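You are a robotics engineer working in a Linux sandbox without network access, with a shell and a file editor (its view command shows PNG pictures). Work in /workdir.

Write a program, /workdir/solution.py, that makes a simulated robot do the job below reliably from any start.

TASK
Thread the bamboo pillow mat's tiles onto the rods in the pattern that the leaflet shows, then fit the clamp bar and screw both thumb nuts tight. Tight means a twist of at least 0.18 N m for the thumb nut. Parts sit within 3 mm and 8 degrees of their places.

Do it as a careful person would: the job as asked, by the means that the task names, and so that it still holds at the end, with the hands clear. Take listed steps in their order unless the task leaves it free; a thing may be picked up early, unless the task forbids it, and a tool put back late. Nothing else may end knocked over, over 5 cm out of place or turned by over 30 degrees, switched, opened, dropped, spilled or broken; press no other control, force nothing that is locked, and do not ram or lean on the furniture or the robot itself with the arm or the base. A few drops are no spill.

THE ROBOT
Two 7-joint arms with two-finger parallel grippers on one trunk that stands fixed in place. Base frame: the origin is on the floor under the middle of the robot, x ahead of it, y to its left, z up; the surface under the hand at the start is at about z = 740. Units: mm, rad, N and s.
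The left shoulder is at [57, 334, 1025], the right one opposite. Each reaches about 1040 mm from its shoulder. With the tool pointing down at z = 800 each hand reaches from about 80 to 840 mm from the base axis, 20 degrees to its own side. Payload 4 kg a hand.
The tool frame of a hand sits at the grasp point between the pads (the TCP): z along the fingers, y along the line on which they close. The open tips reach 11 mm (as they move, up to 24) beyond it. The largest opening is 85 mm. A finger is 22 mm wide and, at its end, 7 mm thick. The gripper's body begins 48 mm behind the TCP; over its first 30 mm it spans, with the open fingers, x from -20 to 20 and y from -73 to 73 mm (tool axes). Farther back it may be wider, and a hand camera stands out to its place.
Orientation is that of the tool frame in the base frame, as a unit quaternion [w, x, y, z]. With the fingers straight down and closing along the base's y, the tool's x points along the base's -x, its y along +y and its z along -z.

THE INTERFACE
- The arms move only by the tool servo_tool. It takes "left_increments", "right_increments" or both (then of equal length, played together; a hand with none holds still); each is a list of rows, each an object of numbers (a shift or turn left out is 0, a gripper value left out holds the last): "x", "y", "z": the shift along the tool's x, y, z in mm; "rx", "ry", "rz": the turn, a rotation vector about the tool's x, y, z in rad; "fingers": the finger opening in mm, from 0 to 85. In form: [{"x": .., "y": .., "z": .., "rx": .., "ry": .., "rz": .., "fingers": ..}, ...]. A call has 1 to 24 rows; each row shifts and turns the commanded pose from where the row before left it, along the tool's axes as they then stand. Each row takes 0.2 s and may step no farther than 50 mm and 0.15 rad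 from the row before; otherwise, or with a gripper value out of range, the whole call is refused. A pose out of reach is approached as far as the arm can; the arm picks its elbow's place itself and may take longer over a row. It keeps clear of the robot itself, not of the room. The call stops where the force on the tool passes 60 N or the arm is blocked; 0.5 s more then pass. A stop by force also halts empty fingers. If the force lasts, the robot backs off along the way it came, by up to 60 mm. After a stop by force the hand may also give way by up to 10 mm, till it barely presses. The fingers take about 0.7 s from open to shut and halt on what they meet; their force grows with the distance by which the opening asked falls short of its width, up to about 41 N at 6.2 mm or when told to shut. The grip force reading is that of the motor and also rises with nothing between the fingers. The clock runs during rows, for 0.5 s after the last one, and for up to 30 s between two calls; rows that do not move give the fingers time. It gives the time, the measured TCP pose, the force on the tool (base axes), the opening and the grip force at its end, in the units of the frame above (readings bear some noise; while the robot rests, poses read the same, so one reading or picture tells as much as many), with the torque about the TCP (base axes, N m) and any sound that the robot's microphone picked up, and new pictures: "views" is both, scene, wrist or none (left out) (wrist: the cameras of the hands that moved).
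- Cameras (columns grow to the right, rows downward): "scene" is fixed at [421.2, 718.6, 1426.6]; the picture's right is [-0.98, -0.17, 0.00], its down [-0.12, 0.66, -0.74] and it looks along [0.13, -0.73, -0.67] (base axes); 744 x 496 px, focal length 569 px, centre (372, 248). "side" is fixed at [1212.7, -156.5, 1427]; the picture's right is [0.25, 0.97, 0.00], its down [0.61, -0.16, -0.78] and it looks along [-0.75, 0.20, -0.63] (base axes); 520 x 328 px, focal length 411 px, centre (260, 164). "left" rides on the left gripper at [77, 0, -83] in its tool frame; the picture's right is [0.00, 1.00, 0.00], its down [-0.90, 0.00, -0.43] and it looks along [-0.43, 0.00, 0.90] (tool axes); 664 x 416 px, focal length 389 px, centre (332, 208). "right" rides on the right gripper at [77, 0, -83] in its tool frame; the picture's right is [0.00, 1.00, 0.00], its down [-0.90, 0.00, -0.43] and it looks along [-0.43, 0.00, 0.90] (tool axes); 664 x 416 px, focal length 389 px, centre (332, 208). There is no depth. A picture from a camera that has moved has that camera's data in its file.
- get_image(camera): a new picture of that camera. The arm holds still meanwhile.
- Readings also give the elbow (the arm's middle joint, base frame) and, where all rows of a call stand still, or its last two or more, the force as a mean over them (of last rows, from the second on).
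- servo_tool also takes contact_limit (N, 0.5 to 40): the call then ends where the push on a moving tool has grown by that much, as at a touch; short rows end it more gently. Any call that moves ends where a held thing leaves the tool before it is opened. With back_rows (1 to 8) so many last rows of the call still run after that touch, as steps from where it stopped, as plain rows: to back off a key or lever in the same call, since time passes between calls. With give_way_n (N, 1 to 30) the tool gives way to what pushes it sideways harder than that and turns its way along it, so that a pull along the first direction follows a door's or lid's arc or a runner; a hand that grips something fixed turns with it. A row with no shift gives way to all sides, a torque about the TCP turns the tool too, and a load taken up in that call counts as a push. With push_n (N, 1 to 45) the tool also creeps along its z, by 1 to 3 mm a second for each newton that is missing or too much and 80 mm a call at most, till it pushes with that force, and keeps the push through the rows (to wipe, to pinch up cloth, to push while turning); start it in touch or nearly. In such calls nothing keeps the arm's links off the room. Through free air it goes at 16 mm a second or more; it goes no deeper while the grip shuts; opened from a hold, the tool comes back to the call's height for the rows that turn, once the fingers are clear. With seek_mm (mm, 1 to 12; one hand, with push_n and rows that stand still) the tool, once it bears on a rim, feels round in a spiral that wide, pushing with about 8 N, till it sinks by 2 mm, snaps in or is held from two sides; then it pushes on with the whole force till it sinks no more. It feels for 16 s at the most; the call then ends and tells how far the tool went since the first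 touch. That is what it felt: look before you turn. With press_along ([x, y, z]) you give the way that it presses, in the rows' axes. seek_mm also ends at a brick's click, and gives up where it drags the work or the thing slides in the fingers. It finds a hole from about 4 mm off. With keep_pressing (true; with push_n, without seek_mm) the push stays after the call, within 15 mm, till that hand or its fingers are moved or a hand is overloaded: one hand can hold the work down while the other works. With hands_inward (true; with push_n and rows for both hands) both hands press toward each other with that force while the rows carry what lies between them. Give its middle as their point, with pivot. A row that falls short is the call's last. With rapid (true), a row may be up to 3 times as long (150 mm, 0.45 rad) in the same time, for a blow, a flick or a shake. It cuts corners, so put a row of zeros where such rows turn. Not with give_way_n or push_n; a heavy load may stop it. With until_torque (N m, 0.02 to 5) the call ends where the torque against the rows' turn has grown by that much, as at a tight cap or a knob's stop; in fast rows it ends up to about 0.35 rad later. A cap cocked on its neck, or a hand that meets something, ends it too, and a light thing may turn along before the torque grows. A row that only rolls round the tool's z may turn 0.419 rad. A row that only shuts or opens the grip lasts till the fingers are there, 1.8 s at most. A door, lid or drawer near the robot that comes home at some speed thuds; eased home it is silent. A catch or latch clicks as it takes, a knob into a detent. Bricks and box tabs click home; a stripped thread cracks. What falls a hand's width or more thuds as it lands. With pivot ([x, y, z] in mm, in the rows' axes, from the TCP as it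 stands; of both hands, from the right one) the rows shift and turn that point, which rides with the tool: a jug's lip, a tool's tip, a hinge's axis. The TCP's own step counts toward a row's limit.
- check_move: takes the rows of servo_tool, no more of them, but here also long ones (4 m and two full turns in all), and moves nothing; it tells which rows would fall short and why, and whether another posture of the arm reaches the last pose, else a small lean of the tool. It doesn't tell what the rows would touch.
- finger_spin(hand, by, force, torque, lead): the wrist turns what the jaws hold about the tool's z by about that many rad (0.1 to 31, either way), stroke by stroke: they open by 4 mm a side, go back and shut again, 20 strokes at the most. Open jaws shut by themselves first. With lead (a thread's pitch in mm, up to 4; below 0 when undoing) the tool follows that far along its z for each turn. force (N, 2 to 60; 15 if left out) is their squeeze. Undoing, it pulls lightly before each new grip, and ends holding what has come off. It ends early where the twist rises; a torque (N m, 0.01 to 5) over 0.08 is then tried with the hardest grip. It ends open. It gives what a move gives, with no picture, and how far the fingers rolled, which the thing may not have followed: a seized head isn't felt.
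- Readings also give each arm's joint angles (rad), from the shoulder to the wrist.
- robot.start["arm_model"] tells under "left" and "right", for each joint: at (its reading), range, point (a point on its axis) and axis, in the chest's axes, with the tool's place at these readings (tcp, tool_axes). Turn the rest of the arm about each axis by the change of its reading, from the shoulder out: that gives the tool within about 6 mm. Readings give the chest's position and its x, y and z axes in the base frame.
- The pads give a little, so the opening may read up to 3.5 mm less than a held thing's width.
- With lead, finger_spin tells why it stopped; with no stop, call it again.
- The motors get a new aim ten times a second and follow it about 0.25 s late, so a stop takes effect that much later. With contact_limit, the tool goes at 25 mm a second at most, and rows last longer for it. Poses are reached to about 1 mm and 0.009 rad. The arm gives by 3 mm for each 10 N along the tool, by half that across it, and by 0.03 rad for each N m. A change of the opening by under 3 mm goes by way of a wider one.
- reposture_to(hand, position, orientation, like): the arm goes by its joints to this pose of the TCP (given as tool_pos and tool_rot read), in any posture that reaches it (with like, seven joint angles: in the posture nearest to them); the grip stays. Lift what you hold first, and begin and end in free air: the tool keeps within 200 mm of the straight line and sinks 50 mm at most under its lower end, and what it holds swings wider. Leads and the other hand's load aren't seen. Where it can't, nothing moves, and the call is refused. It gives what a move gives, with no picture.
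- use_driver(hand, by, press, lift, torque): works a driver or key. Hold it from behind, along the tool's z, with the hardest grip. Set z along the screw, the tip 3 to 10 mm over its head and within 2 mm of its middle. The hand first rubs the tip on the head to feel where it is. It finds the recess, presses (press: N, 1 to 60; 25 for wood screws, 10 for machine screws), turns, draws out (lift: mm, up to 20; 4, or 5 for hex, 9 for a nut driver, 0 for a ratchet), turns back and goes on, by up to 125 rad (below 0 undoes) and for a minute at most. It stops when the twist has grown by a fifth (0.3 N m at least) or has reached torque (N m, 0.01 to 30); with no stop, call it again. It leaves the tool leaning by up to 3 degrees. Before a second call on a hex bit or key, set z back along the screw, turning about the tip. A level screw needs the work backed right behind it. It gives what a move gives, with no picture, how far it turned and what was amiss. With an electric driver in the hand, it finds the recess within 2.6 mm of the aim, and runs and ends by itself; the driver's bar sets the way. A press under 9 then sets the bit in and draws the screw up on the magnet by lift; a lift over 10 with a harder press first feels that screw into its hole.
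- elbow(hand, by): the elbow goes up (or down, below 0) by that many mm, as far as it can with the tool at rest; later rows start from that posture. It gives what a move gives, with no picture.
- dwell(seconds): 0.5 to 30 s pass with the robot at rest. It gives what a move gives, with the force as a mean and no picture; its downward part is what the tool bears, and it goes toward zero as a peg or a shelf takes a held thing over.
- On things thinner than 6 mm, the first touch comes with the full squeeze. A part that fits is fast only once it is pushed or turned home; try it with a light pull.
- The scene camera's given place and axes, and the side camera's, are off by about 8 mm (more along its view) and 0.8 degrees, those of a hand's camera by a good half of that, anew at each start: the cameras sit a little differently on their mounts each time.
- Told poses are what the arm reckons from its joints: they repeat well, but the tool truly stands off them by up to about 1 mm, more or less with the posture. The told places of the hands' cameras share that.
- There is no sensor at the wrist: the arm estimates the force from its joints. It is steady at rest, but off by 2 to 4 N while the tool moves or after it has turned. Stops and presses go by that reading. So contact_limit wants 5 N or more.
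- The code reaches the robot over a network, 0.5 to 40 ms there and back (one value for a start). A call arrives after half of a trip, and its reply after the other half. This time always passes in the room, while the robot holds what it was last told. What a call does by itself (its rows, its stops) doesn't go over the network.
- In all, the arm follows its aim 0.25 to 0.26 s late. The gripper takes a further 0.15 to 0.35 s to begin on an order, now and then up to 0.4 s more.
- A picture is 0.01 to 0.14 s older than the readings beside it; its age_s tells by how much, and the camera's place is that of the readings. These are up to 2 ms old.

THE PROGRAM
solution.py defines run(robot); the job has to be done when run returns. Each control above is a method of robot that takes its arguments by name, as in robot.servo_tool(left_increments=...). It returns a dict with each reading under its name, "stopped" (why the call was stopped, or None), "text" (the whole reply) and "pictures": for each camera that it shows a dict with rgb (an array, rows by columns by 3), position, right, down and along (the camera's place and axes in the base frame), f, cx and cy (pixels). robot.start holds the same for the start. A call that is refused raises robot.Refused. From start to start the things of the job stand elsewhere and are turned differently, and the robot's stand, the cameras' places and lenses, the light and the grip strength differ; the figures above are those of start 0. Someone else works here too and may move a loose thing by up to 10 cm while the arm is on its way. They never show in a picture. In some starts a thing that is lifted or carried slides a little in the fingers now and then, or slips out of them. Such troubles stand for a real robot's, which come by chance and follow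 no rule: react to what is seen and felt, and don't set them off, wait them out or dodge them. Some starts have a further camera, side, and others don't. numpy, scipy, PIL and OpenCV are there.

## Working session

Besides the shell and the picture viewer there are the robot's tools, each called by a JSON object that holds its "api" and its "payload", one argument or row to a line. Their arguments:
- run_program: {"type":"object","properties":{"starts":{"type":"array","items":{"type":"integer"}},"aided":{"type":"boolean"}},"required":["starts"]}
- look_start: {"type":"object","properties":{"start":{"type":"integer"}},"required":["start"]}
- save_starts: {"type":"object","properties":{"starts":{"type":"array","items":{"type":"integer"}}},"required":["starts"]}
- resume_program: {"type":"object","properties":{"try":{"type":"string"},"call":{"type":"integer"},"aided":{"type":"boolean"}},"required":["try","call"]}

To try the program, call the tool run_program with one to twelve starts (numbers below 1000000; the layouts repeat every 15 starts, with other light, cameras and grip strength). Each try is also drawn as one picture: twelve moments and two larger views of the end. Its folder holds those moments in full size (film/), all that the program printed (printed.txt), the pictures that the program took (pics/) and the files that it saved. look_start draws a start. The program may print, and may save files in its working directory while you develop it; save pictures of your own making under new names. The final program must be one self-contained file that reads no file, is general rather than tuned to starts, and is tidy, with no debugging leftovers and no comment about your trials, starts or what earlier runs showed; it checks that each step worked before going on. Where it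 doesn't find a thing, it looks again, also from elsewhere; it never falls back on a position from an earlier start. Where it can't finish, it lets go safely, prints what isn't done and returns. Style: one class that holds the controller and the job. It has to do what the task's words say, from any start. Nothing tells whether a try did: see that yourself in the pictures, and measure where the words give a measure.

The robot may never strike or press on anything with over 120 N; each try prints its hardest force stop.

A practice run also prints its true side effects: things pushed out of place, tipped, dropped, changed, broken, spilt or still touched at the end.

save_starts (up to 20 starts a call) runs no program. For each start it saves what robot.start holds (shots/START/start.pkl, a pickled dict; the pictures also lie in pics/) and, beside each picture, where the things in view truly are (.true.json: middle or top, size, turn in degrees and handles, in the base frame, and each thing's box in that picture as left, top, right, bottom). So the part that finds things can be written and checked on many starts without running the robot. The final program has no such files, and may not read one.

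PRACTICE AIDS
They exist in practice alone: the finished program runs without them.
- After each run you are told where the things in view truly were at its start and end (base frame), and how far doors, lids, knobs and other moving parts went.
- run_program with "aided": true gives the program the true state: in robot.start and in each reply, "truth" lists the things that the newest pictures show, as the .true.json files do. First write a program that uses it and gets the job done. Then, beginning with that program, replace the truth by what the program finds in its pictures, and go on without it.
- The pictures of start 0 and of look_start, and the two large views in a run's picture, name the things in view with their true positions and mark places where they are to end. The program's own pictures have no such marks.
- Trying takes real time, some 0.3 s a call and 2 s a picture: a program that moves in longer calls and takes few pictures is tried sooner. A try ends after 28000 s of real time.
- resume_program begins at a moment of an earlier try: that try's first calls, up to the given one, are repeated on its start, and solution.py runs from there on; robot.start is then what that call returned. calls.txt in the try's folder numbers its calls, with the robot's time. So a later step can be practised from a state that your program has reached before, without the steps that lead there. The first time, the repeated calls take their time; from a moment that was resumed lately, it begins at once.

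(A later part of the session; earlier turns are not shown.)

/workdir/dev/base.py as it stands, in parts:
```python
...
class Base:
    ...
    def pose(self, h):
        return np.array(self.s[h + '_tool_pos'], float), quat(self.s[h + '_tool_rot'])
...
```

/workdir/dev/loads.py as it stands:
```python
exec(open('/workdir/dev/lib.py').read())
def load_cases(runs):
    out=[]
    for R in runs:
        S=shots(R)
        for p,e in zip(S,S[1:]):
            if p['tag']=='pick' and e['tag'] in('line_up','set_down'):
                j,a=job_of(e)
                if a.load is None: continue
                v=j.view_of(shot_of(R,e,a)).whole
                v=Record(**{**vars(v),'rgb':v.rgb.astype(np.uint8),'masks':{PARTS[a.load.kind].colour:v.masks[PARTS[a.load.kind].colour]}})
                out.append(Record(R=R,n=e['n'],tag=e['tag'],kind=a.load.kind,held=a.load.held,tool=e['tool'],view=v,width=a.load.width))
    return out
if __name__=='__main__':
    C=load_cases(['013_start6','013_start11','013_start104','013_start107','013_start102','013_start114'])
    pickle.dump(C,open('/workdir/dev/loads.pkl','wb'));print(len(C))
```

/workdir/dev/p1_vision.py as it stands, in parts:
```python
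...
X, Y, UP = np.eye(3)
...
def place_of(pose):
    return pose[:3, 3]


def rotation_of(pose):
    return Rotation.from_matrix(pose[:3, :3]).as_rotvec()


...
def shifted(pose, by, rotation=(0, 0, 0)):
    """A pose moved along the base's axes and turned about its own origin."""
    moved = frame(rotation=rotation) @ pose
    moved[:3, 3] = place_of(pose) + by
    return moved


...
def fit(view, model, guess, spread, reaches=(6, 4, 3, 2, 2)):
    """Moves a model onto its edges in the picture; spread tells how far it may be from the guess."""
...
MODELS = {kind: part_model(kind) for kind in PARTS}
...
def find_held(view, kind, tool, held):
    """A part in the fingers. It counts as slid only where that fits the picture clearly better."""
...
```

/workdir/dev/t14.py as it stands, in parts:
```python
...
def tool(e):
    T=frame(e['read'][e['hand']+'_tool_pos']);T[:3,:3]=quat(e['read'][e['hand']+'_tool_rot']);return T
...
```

```bash
cd /workdir && cat > /tmp/l1.py <<'E'
exec(open('/workdir/dev/loads.py').read().split("if __name__")[0])
for R in ['013_start6','013_start11','013_start104','013_start107','013_start102','013_start114','014_start6','014_start11','014_start103','014_start107','014_start102','014_start114']:
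  for c in load_cases([R]):
    if c.kind=='nut': c.held=c.held
    view=c.view;view.rgb=view.rgb.astype(np.float32);model,pose,across=MODELS[c.kind],c.tool@c.held,abs(c.held[1,:3])
    f0=fit(view,model,pose,np.r_[0.3+0.3*across,0.002+0.002*across],(5,3,2,2))
    if f0.score>=0.8: continue
    g=max((fit(view,model,shifted(pose,-d*UP),np.r_[0.3+0.3*across+2.5*abs(pose[2,:3]),0.002+0.002*across],(6,4,3,2)) for d in(3,7,11)),key=lambda f:f.score)
    h=find_held(view,c.kind,c.tool,c.held)
    D=lambda f:'%.2f %s %d'%(f.score,place_of(inv(pose)@f.pose),1000*rotation_of(inv(pose)@f.pose)[1])
    print(R[2:3]+R[9:],c.n,c.kind[:2],'t%.1f'%np.arccos(-c.tool[2,2]),'|',D(f0),'| G',D(g),'| H',D(h))
E
python3 /tmp/l1.py
```

```text
36 64 li t0.3 | 0.79 [-0.9  0.5 -0.1] -2 | G 0.80 [-0.9  0.5 -0.3] -2 | H 0.79 [-0.9  0.5 -0.1] -2
36 77 da t0.2 | 0.72 [ 0.2 -0.5  0.3] 0 | G 0.71 [ 0.3 -0.5  0.7] 0 | H 0.72 [ 0.2 -0.5  0.3] 0
36 103 gr t0.3 | 0.76 [0.6 0.1 0.4] 4 | G 0.87 [0.3 0.1 2.6] 1 | H 0.87 [0.3 0.1 2.7] 1
36 119 da t0.3 | 0.73 [-0.3 -0.1  0. ] 0 | G 0.72 [-0.3 -0.1  0. ] 0 | H 0.73 [-0.3 -0.1  0. ] 0
36 131 da t0.2 | 0.77 [ 0.4 -0.1  0.4] -1 | G 0.75 [ 0.5 -0.1  0.9] -1 | H 0.77 [ 0.4 -0.1  0.4] -1
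36 156 gr t0.0 | 0.72 [ 0.4 -0.1  0.1] 1 | G 0.71 [ 0.4 -0.1  0.2] 1 | H 0.72 [ 0.4 -0.1  0.1] 1
36 170 li t0.0 | 0.72 [ 0.1  0.4 -0.6] 0 | G 0.80 [-0.2  0.4 -1. ] 0 | H 0.81 [-0.3  0.4 -1. ] 2
36 183 li t0.3 | 0.77 [ 0.5 -0.6 -0.3] 1 | G 0.80 [ 0.4 -0.5 -0.9] 0 | H 0.77 [ 0.5 -0.6 -0.3] 1
36 196 da t0.2 | 0.77 [ 0.8 -0.4  0.1] 1 | G 0.76 [ 0.8 -0.4  0.1] 1 | H 0.77 [ 0.8 -0.4  0.1] 1
36 210 li t0.0 | 0.71 [-1.  -0.2  0.1] -1 | G 0.55 [-0.1 -0.4 -7.8] 0 | H 0.71 [-1.  -0.2  0.1] -1
36 223 li t0.0 | 0.72 [ 0.5 -0.4  0.1] 2 | G 0.72 [ 0.6 -0.4  0.2] 2 | H 0.80 [ 1.  -0.5  0.7] 0
311 39 gr t0.0 | 0.62 [-0.3 -0.7 -0.2] 0 | G 0.63 [-0.2 -0.7 -0.4] 1 | H 0.62 [-0.3 -0.7 -0.2] 0
311 61 li t0.0 | 0.77 [ 0.4  0.4 -1.1] -4 | G 0.79 [-0.   0.3 -1.6] -4 | H 0.77 [ 0.4  0.4 -1.1] -4
311 73 da t0.0 | 0.75 [0.4 0.4 0.1] 0 | G 0.76 [0.4 0.4 0.1] 1 | H 0.75 [0.4 0.4 0.1] 0
311 86 li t0.0 | 0.75 [0.2 0.5 0.1] -2 | G 0.74 [0.2 0.5 0.1] -2 | H 0.75 [0.2 0.5 0.1] -2
311 102 gr t0.0 | 0.50 [-0.7 -0.9 -0.2] 0 | G 0.54 [-0.5 -0.9 -0.5] 0 | H 0.64 [-1.3 -0.9  0.3] 5
311 158 gr t0.0 | 0.64 [ 0.2 -0.7  0.2] 2 | G 0.55 [ 0.  -0.5 -6.4] 0 | H 0.64 [ 0.2 -0.7  0.2] 2
311 171 da t0.0 | 0.63 [0.2 0.6 0.5] 2 | G 0.61 [0.5 0.6 0.9] 1 | H 0.63 [0.2 0.6 0.5] 2
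311 184 da t0.0 | 0.66 [-0.2 -0.1  0.6] -1 | G 0.63 [ 0.2 -0.   1.2] 0 | H 0.66 [-0.2 -0.1  0.6] -1
311 197 li t0.0 | 0.72 [-0.2  0.2  0.1] 0 | G 0.71 [-0.2  0.2  0.1] 0 | H 0.72 [-0.2  0.2  0.1] 0
311 216 gr t0.0 | 0.63 [-0.7  0.5  0.1] 0 | G 0.51 [-0.1  0.5 -7.6] 0 | H 0.63 [-0.7  0.5  0.1] 0
311 233 li t0.0 | 0.70 [ 0.5 -0.1 -0.1] 0 | G 0.69 [ 0.5 -0.1 -0. ] 0 | H 0.70 [ 0.5 -0.1 -0.1] 0
311 246 da t0.2 | 0.59 [ 0.7 -0.2  0.1] -1 | G 0.61 [ 0.6 -0.1 -0.1] -1 | H 0.69 [ 1.1 -0.2  0.5] -11
311 273 gr t0.0 | 0.58 [-0.3  0.8  0.3] -2 | G 0.53 [-0.1  0.8  0.5] -1 | H 0.58 [-0.3  0.8  0.3] -2
311 333 gr t0.0 | 0.58 [-0.5  0.6  0.3] -3 | G 0.55 [-0.1  0.5 -5.5] 0 | H 0.58 [-0.5  0.6  0.3] -3
311 395 gr t0.0 | 0.54 [-0.6  0.7  0.4] -2 | G 0.47 [-0.3  0.6 -1.9] -1 | H 0.54 [-0.6  0.7  0.4] -2
311 453 gr t0.0 | 0.59 [-0.4  0.6  0.4] -2 | G 0.58 [-0.3  0.5 -2.1] 0 | H 0.59 [-0.4  0.6  0.4] -2
311 507 gr t0.0 | 0.63 [-0.3  0.6  0.3] -1 | G 0.50 [-0.1  0.5 -5.1] 0 | H 0.63 [-0.3  0.6  0.3] -1
311 520 li t0.0 | 0.78 [ 0.7  0.6 -0.7] -2 | G 0.81 [ 0.4  0.6 -1.1] -2 | H 0.78 [ 0.7  0.6 -0.7] -2
311 545 li t0.0 | 0.68 [-0.  -0.2  0.5] 1 | G 0.71 [ 0.3 -0.2  0.9] 0 | H 0.68 [-0.  -0.2  0.5] 1
311 570 da t0.0 | 0.65 [ 0.2 -0.3 -0. ] 1 | G 0.66 [ 0.2 -0.3 -0. ] 1 | H 0.65 [ 0.2 -0.3 -0. ] 1
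311 583 ba t0.0 | 0.79 [ 0.2  0.8 -0.4] 0 | G 0.83 [-0.3  0.8 -1. ] 0 | H 0.79 [ 0.2  0.8 -0.4] 0
3104 55 li t0.0 | 0.78 [-0.2  0.  -0.2] -2 | G 0.79 [-0.4  0.  -0.5] -2 | H 0.78 [-0.2  0.  -0.2] -2
3104 70 da t0.0 | 0.77 [-0.7  0.4  0.2] -3 | G 0.76 [-0.7  0.4  0.2] -3 | H 0.77 [-0.7  0.4  0.2] -3
3104 82 li t0.0 | 0.68 [-0.1  0.2 -0.3] -4 | G 0.68 [-0.2  0.2 -0.5] -4 | H 0.68 [-0.1  0.2 -0.3] -4
3104 107 da t0.0 | 0.72 [ 0.1  0.4 -0.2] -2 | G 0.71 [-0.1  0.4 -0.4] -2 | H 0.72 [ 0.1  0.4 -0.2] -2
3104 120 da t0.0 | 0.78 [-0.6  0.1  0.5] -2 | G 0.77 [-0.5  0.1  0.7] -2 | H 0.78 [-0.6  0.1  0.5] -2
3104 133 li t0.0 | 0.78 [-0.4  0.2 -0.1] -2 | G 0.81 [-0.5  0.1 -0.3] -3 | H 0.78 [-0.4  0.2 -0.1] -2
3104 165 li t0.0 | 0.78 [-0.3  0.1 -0.1] 0 | G 0.78 [-0.4  0.1 -0.3] -1 | H 0.78 [-0.3  0.1 -0.1] 0
3104 190 da t0.0 | 0.68 [-0.3 -0.1  0.2] 0 | G 0.68 [-0.2 -0.1  0.4] 0 | H 0.68 [-0.3 -0.1  0.2] 0
3104 202 li t0.2 | 0.74 [ 0.   0.2 -0.2] -2 | G 0.74 [-0.1  0.2 -0.5] -2 | H 0.74 [ 0.   0.2 -0.2] -2
3104 217 gr t0.2 | 0.71 [ 0.8 -0.   0.2] 3 | G 0.67 [ 0.6 -0.1  0.6] 1 | H 0.79 [ 1.5 -0.1 -1.2] 2
3104 244 li t0.6 | 0.76 [-0.5  0.3  1. ] 3 | G 0.37 [ 0.2  0.2 -2.3] 0 | H 0.76 [-0.5  0.3  1. ] 3
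3104 258 da t0.2 | 0.80 [-0.4 -1.2  0.8] 0 | G 0.90 [-0.4 -1.5  1.4] 0 | H 0.96 [-0.5 -1.7  1.9] 1
3104 269 da t0.0 | 0.76 [-0.4  0.1 -0.1] -4 | G 0.82 [-0.5  0.1 -0.2] -4 | H 0.76 [-0.4  0.1 -0.1] -4
3104 281 ba t0.4 | 0.78 [ 0.3 -0.1  0. ] -1 | G 0.79 [ 0.3 -0.1 -0.1] -1 | H 0.78 [ 0.3 -0.1  0. ] -1
3107 45 gr t0.0 | 0.59 [ 0.3 -0.1 -0. ] 1 | G 0.71 [-0.1 -0.3 -0.6] 0 | H 0.67 [ 0.2 -0.3  0.1] 9
3107 99 gr t0.0 | 0.55 [0.2 0.2 0. ] 0 | G 0.63 [-0.2  0.1 -7.7] 0 | H 0.55 [0.2 0.2 0. ] 0
3107 177 gr t0.0 | 0.56 [-0.1 -0.1  0.2] -2 | G 0.56 [ 0.  -0.2  0.4] -1 | H 0.63 [-0.5 -0.2 -0.5] -9
3114 41 gr t0.0 | 0.79 [-0.5 -0.1  0.3] -2 | G 0.78 [-0.3 -0.1  0.5] -1 | H 0.79 [-0.5 -0.1  0.3] -2
46 50 gr t0.0 | 0.63 [ 0.5 -0.   0.3] 5 | G 0.62 [ 0.2 -0.1 -7. ] 0 | H 0.63 [ 0.5 -0.   0.3] 5
46 62 li t0.4 | 0.78 [-0.3 -0.3  0.1] -2 | G 0.75 [-0.3 -0.3  0.2] -2 | H 0.78 [-0.3 -0.3  0.1] -2
46 74 da t0.2 | 0.69 [-0.1 -0.4  0.1] 0 | G 0.69 [-0.1 -0.4  0.2] 0 | H 0.69 [-0.1 -0.4  0.1] 0
46 101 gr t0.4 | 0.67 [ 1.  -0.3  0.1] 0 | G 0.83 [ 1.2 -0.3  1.7] 0 | H 0.90 [ 1.5 -0.3  1.9] -6
46 113 da t0.3 | 0.73 [ 0.2 -0.2  0.3] 0 | G 0.74 [ 0.3 -0.2  0.6] 0 | H 0.73 [ 0.2 -0.2  0.3] 0
46 125 da t0.2 | 0.74 [-0.  -0.2  0.2] -1 | G 0.75 [ 0.1 -0.3  0.3] -1 | H 0.74 [-0.  -0.2  0.2] -1
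46 151 gr t0.0 | 0.73 [ 0.3 -0.1  0.2] 2 | G 0.73 [ 0.2 -0.1  0.4] 1 | H 0.73 [ 0.3 -0.1  0.2] 2
46 164 li t0.3 | 0.76 [ 0.3 -0.5  0.1] 0 | G 0.77 [ 0.3 -0.5  0. ] 0 | H 0.76 [ 0.3 -0.5  0.1] 0
46 177 da t0.2 | 0.72 [ 0.8 -0.1  0.2] 1 | G 0.75 [ 0.9 -0.2  0.3] 1 | H 0.72 [ 0.8 -0.1  0.2] 1
46 189 li t0.3 | 0.80 [ 0.1 -0.5  0. ] 0 | G 0.81 [ 0.1 -0.5 -0. ] 0 | H 0.80 [ 0.1 -0.5  0. ] 0
46 215 li t0.3 | 0.76 [ 0.3 -0.2  0.3] 0 | G 0.75 [ 0.4 -0.2  0.6] 0 | H 0.76 [ 0.3 -0.2  0.3] 0
46 229 li t0.6 | 0.77 [ 0.3  0.1 -0.3] -2 | G 0.60 [ 0.2  0.1 -2.2] 2 | H 0.77 [ 0.3  0.1 -0.3] -2
46 258 da t0.0 | 0.78 [ 0.6 -0.2  0.1] 3 | G 0.79 [ 0.6 -0.2  0.1] 2 | H 0.78 [ 0.6 -0.2  0.1] 3
46 286 nu t0.4 | 0.66 [ 0.7 -0.3 -0.4] 0 | G 0.54 [ 0.4 -0.3 -1.9] 0 | H 0.66 [ 0.7 -0.3 -0.4] 0
411 39 gr t0.0 | 0.60 [-0.2 -0.5 -0.5] -2 | G 0.60 [ 0.3 -0.5 -1.2] 0 | H 0.73 [ 2.5 -0.4 -5.4] 21
411 74 gr t0.0 | 0.65 [ 0.1 -0.4  0.1] 1 | G 0.65 [ 0.1 -0.4  0.1] 1 | H 0.65 [ 0.1 -0.4  0.1] 1
411 88 li t0.0 | 0.72 [ 0.3  0.7 -0.7] -1 | G 0.72 [-0.   0.7 -1.1] 0 | H 0.72 [ 0.3  0.7 -0.7] -1
411 101 da t0.0 | 0.67 [0.  0.3 0.4] 1 | G 0.68 [0.2 0.3 0.6] 0 | H 0.67 [0.  0.3 0.4] 1
411 114 li t0.0 | 0.75 [-0.3  0.6 -0. ] -2 | G 0.75 [-0.3  0.6 -0. ] -2 | H 0.75 [-0.3  0.6 -0. ] -2
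411 127 gr t0.0 | 0.55 [-0.3 -0.5 -0.3] 1 | G 0.56 [-0.3 -0.3 -7.6] 0 | H 0.55 [-0.3 -0.5 -0.3] 1
411 139 da t0.0 | 0.71 [ 0.2  0.2 -0.1] 0 | G 0.70 [ 0.2  0.2 -0.1] 0 | H 0.71 [ 0.2  0.2 -0.1] 0
411 152 da t0.0 | 0.56 [-0.1  0.2  0.5] 0 | G 0.64 [0.3 0.1 1.2] 0 | H 0.66 [0.8 0.1 1.7] -3
411 164 li t0.0 | 0.76 [ 0.3 -0.2 -0.1] 1 | G 0.77 [ 0.2 -0.2 -0.1] 1 | H 0.76 [ 0.3 -0.2 -0.1] 1
411 177 gr t0.0 | 0.68 [-0.4  0.1  0.1] 1 | G 0.67 [-0.4  0.1  0. ] 1 | H 0.68 [-0.4  0.1  0.1] 1
411 190 li t0.0 | 0.71 [0.1 0.1 0.2] -3 | G 0.68 [0.1 0.1 0.3] -3 | H 0.71 [0.1 0.1 0.2] -3
411 202 da t0.2 | 0.62 [0.1 0.  0.3] -2 | G 0.65 [0.3 0.1 0.6] -3 | H 0.62 [0.1 0.  0.3] -2
411 216 li t0.0 | 0.78 [-0.3  0.4  0.1] 1 | G 0.60 [ 0.   0.5 -6.1] 0 | H 0.78 [-0.3  0.4  0.1] 1
411 228 gr t0.0 | 0.54 [-0.4  0.6  0.4] -2 | G 0.56 [-0.   0.4 -5.6] 0 | H 0.54 [-0.4  0.6  0.4] -2
411 240 li t0.0 | 0.78 [ 0.8  0.5 -0.3] 0 | G 0.77 [ 0.7  0.5 -0.5] 0 | H 0.78 [ 0.8  0.5 -0.3] 0
411 265 li t0.0 | 0.66 [ 0.2 -0.2  0.3] 0 | G 0.66 [ 0.4 -0.2  0.4] 0 | H 0.66 [ 0.2 -0.2  0.3] 0
411 289 da t0.0 | 0.67 [-0.  -0.   0.1] 1 | G 0.67 [ 0.  -0.1  0.3] 1 | H 0.67 [-0.  -0.   0.1] 1
411 316 nu t0.0 | 0.73 [-0.1  0.3  0. ] 0 | G 0.73 [-0.1  0.3  0. ] 0 | H 0.73 [-0.1  0.3  0. ] 0
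411 420 nu t0.0 | 0.67 [ 0.1 -0.1 -0.2] 0 | G 0.73 [-0.4 -0.4 -1.1] 0 | H 0.74 [-0.5 -0.5 -1.3] -1
4103 53 li t0.0 | 0.64 [-0.2 -0.3 -0.6] -3 | G 0.65 [-0.4 -0.3 -1. ] -4 | H 0.64 [-0.2 -0.3 -0.6] -3
4103 65 da t0.0 | 0.77 [-0.2 -0.1  0.4] 2 | G 0.76 [-0.  -0.1  0.6] 2 | H 0.77 [-0.2 -0.1  0.4] 2
4103 80 li t0.0 | 0.79 [-0.3 -0.3  0. ] -3 | G 0.78 [-0.4 -0.3  0. ] -3 | H 0.79 [-0.3 -0.3  0. ] -3
4103 94 gr t0.0 | 0.67 [ 0.4  0.2 -0. ] 2 | G 0.67 [ 0.5  0.2 -0.2] 3 | H 0.79 [ 1.7  0.2 -1.6] 0
4103 106 da t0.0 | 0.72 [-0.4 -0.4  0.1] -2 | G 0.69 [-0.4 -0.3  0.1] -2 | H 0.72 [-0.4 -0.4  0.1] -2
4103 118 da t0.2 | 0.74 [-0.2 -0.3 -0.1] 1 | G 0.75 [-0.3 -0.3 -0.2] 1 | H 0.74 [-0.2 -0.3 -0.1] 1
4103 132 li t0.0 | 0.78 [ 0.1 -0.1 -0.6] -1 | G 0.82 [-0.1 -0.1 -1.1] -2 | H 0.84 [ 0.  -0.1 -0.5] 1
4103 156 li t0.0 | 0.78 [-0.3 -0.   0.4] -6 | G 0.72 [-0.1 -0.1  0.7] -6 | H 0.78 [-0.3 -0.   0.4] -6
4103 168 da t0.2 | 0.68 [-0.1  0.  -0.1] -3 | G 0.67 [-0.2  0.  -0.3] -3 | H 0.68 [-0.1  0.  -0.1] -3
4103 181 li t0.0 | 0.72 [-0.8 -0.4 -0.1] -5 | G 0.76 [-0.8 -0.4 -0.2] -5 | H 0.83 [-1.5 -0.4 -1.1] -2
4103 208 li t0.0 | 0.44 [ 0.4 -0.3 -0.3] 0 | G 0.80 [ 0.4 -0.3 -3.7] 3 | H 0.80 [ 0.2 -0.3 -3.9] 5
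4103 234 da t0.5 | 0.56 [-0.3 -0.9 -0.5] -1 | G 0.73 [ 0.1 -0.9 -3.3] 0 | H 0.74 [-0.1 -0.9 -2.8] 3
4103 260 nu t0.0 | 0.64 [ 0.3 -0.1 -0.5] 0 | G 0.66 [-0.2 -0.  -1.3] 0 | H 0.64 [ 0.3 -0.1 -0.5] 0
4107 40 gr t0.0 | 0.68 [-0.  -0.5  0.1] 0 | G 0.67 [-0.  -0.5  0.1] 0 | H 0.68 [-0.  -0.5  0.1] 0
4107 53 li t0.0 | 0.75 [ 0.3 -0.3  0. ] 3 | G 0.74 [ 0.3 -0.3  0. ] 3 | H 0.75 [ 0.3 -0.3  0. ] 3
4107 65 da t0.0 | 0.72 [ 0.2 -0.2  0.5] 2 | G 0.72 [ 0.5 -0.3  0.9] 2 | H 0.72 [ 0.2 -0.2  0.5] 2
4107 90 gr t0.0 | 0.58 [-0.3  0.2 -0.1] 1 | G 0.63 [-0.1  0.2 -0.4] 1 | H 0.58 [-0.3  0.2 -0.1] 1
4107 103 da t0.0 | 0.72 [-0.2 -0.3  0.1] 0 | G 0.72 [-0.2 -0.3  0.2] 0 | H 0.72 [-0.2 -0.3  0.1] 0
4107 136 da t0.0 | 0.64 [0.1 0.1 0.2] -2 | G 0.61 [0.2 0.  0.3] -2 | H 0.64 [0.1 0.1 0.2] -2
4107 148 li t0.0 | 0.72 [-0.5 -0.3 -0. ] -3 | G 0.72 [-0.5 -0.2  0. ] -3 | H 0.72 [-0.5 -0.3 -0. ] -3
4107 161 gr t0.0 | 0.67 [ 0.2 -0.  -0.1] 0 | G 0.67 [ 0.1 -0.  -0.2] 0 | H 0.67 [ 0.2 -0.  -0.1] 0
4107 174 li t0.0 | 0.50 [ 0.2 -0.2 -0.1] 0 | G 0.74 [ 1.1 -0.2 -2.7] 9 | H 0.81 [ 1.1 -0.3 -2.3] 22
4107 187 da t0.3 | 0.62 [ 0.4 -0.2  0.1] 2 | G 0.65 [ 0.5 -0.2 -3.9] 2 | H 0.62 [ 0.4 -0.2  0.1] 2
4107 213 gr t0.0 | 0.42 [ 0.8 -0.5  0.1] 2 | G 0.46 [  0.1  -0.2 -11.2] 0 | H 0.73 [ 4.6 -0.4 -6.5] 26
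4107 249 gr t0.0 | 0.59 [-0.5 -0.2  0.4] -1 | G 0.55 [-0.2 -0.3  1. ] 0 | H 0.59 [-0.5 -0.2  0.4] -1
4107 262 li t0.2 | 0.78 [ 0.8 -0.  -0.5] 0 | G 0.78 [ 0.6 -0.  -0.8] 0 | H 0.78 [ 0.8 -0.  -0.5] 0
4107 274 li t0.2 | 0.79 [ 0.1  0.1 -0.1] -2 | G 0.79 [ 0.1  0.1 -0.1] -2 | H 0.79 [ 0.1  0.1 -0.1] -2
4107 287 da t0.5 | 0.68 [0.9 0.1 0.3] 4 | G 0.67 [0.9 0.1 0.6] 4 | H 0.68 [0.9 0.1 0.3] 4
4107 316 ba t0.0 | 0.79 [ 0.1 -0.4 -0.3] -2 | G 0.78 [-0.  -0.4 -0.5] 0 | H 0.79 [ 0.1 -0.4 -0.3] -2
4107 329 nu t0.0 | 0.73 [ 0.1  0.3 -0.3] 0 | G 0.73 [-0.2  0.2 -0.8] 0 | H 0.73 [ 0.1  0.3 -0.3] 0
4102 54 li t0.0 | 0.78 [-0.1  0.7 -0. ] -4 | G 0.78 [-0.1  0.7 -0. ] -3 | H 0.78 [-0.1  0.7 -0. ] -4
4102 66 da t0.2 | 0.74 [0.2 0.6 0.4] -3 | G 0.79 [0.4 0.6 0.8] -3 | H 0.83 [0.6 0.6 0.7] -12
4102 78 li t0.3 | 0.62 [ 0.4  0.4 -0.5] 5 | G 0.79 [ 0.2  0.4 -3.4] 1 | H 0.82 [ 0.   0.4 -3.9] 2
4102 127 da t0.0 | 0.77 [0.1 0.5 0.3] -2 | G 0.78 [0.2 0.5 0.4] -3 | H 0.77 [0.1 0.5 0.3] -2
4102 153 li t0.2 | 0.72 [-0.3 -0.2 -0.5] -6 | G 0.77 [-0.5 -0.2 -1.3] -6 | H 0.80 [-0.8 -0.2 -1.7] -6
4102 168 gr t0.2 | 0.69 [ 0.1 -1.1 -0.7] 0 | G 0.92 [ 0.2 -0.3 -3.5] 1 | H 0.90 [ 0.2 -0.1 -4. ] 1
4102 179 gr t0.2 | 0.78 [-1.1 -0.5  0.1] -2 | G 0.78 [-1.1 -0.5  0.1] -2 | H 0.88 [-1.9 -0.5 -2.1] -10
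4102 195 li t0.0 | 0.78 [-0.1  0.6 -0.1] -5 | G 0.78 [-0.2  0.6 -0.1] -5 | H 0.78 [-0.1  0.6 -0.1] -5
4102 207 da t0.4 | 0.70 [1.  0.4 0.1] 0 | G 0.70 [1.  0.4 0.3] 0 | H 0.78 [-0.3  0.4 -0.9] 35
4102 248 gr t0.0 | 0.77 [ 0.3 -0.5  0.1] 2 | G 0.77 [ 0.2 -0.5  0.1] 1 | H 0.77 [ 0.3 -0.5  0.1] 2
4102 261 li t0.5 | 0.77 [-0.3  0.6  0. ] -1 | G 0.79 [-0.3  0.6  0. ] -1 | H 0.77 [-0.3  0.6  0. ] -1
4102 274 li t0.5 | 0.73 [ 0.3 -0.4  0.4] 1 | G 0.76 [ 0.3 -0.4  0.8] 1 | H 0.73 [ 0.3 -0.4  0.4] 1
4102 287 da t0.2 | 0.49 [ 0.7 -0.4 -1. ] 6 | G 0.68 [-0.2 -0.3 -4.8] 0 | H 0.78 [-1.6 -0.2 -5.6] 28
4102 304 ba t0.6 | 0.69 [-0.5 -0.6 -0.2] 1 | G 0.88 [ 1.8 -0.6 -1.1] 3 | H 0.92 [ 1.8 -0.6 -1.7] 14
4114 67 da t0.0 | 0.77 [-0.3  0.6  0.3] -2 | G 0.77 [-0.2  0.6  0.5] -3 | H 0.77 [-0.3  0.6  0.3] -2
4114 80 li t0.0 | 0.72 [-0.5 -0.4 -0.1] -5 | G 0.75 [-0.7 -0.4 -0.5] -7 | H 0.72 [-0.5 -0.4 -0.1] -5
4114 106 da t0.0 | 0.76 [0.2 0.6 0.1] 0 | G 0.77 [0.2 0.6 0.1] 0 | H 0.76 [0.2 0.6 0.1] 0
4114 119 da t0.5 | 0.67 [-0.3 -0.4  0.5] 0 | G 0.67 [-0.1 -0.4  1.3] 0 | H 0.67 [-0.3 -0.4  0.5] 0
4114 131 li t0.0 | 0.75 [-0.  -0.3 -0.7] -3 | G 0.80 [-0.4 -0.3 -1.4] -3 | H 0.75 [-0.  -0.3 -0.7] -3
4114 144 gr t0.0 | 0.78 [-0.4 -0.4  0. ] -4 | G 0.78 [-0.4 -0.4  0. ] -4 | H 0.78 [-0.4 -0.4  0. ] -4
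4114 157 li t0.0 | 0.79 [ 0.4  0.3 -0.2] -3 | G 0.80 [ 0.3  0.3 -0.3] -3 | H 0.79 [ 0.4  0.3 -0.2] -3
4114 181 da t0.0 | 0.74 [0.2 0.6 0.2] -1 | G 0.76 [0.3 0.6 0.3] -2 | H 0.74 [0.2 0.6 0.2] -1
4114 193 li t0.2 | 0.78 [-0.   0.8 -0.2] 0 | G 0.81 [-0.1  0.7 -0.6] -1 | H 0.78 [-0.   0.8 -0.2] 0
4114 221 li t0.5 | 0.73 [-0.4 -0.3  0.2] -1 | G 0.73 [-0.3 -0.3  0.4] -1 | H 0.73 [-0.4 -0.3  0.2] -1
```

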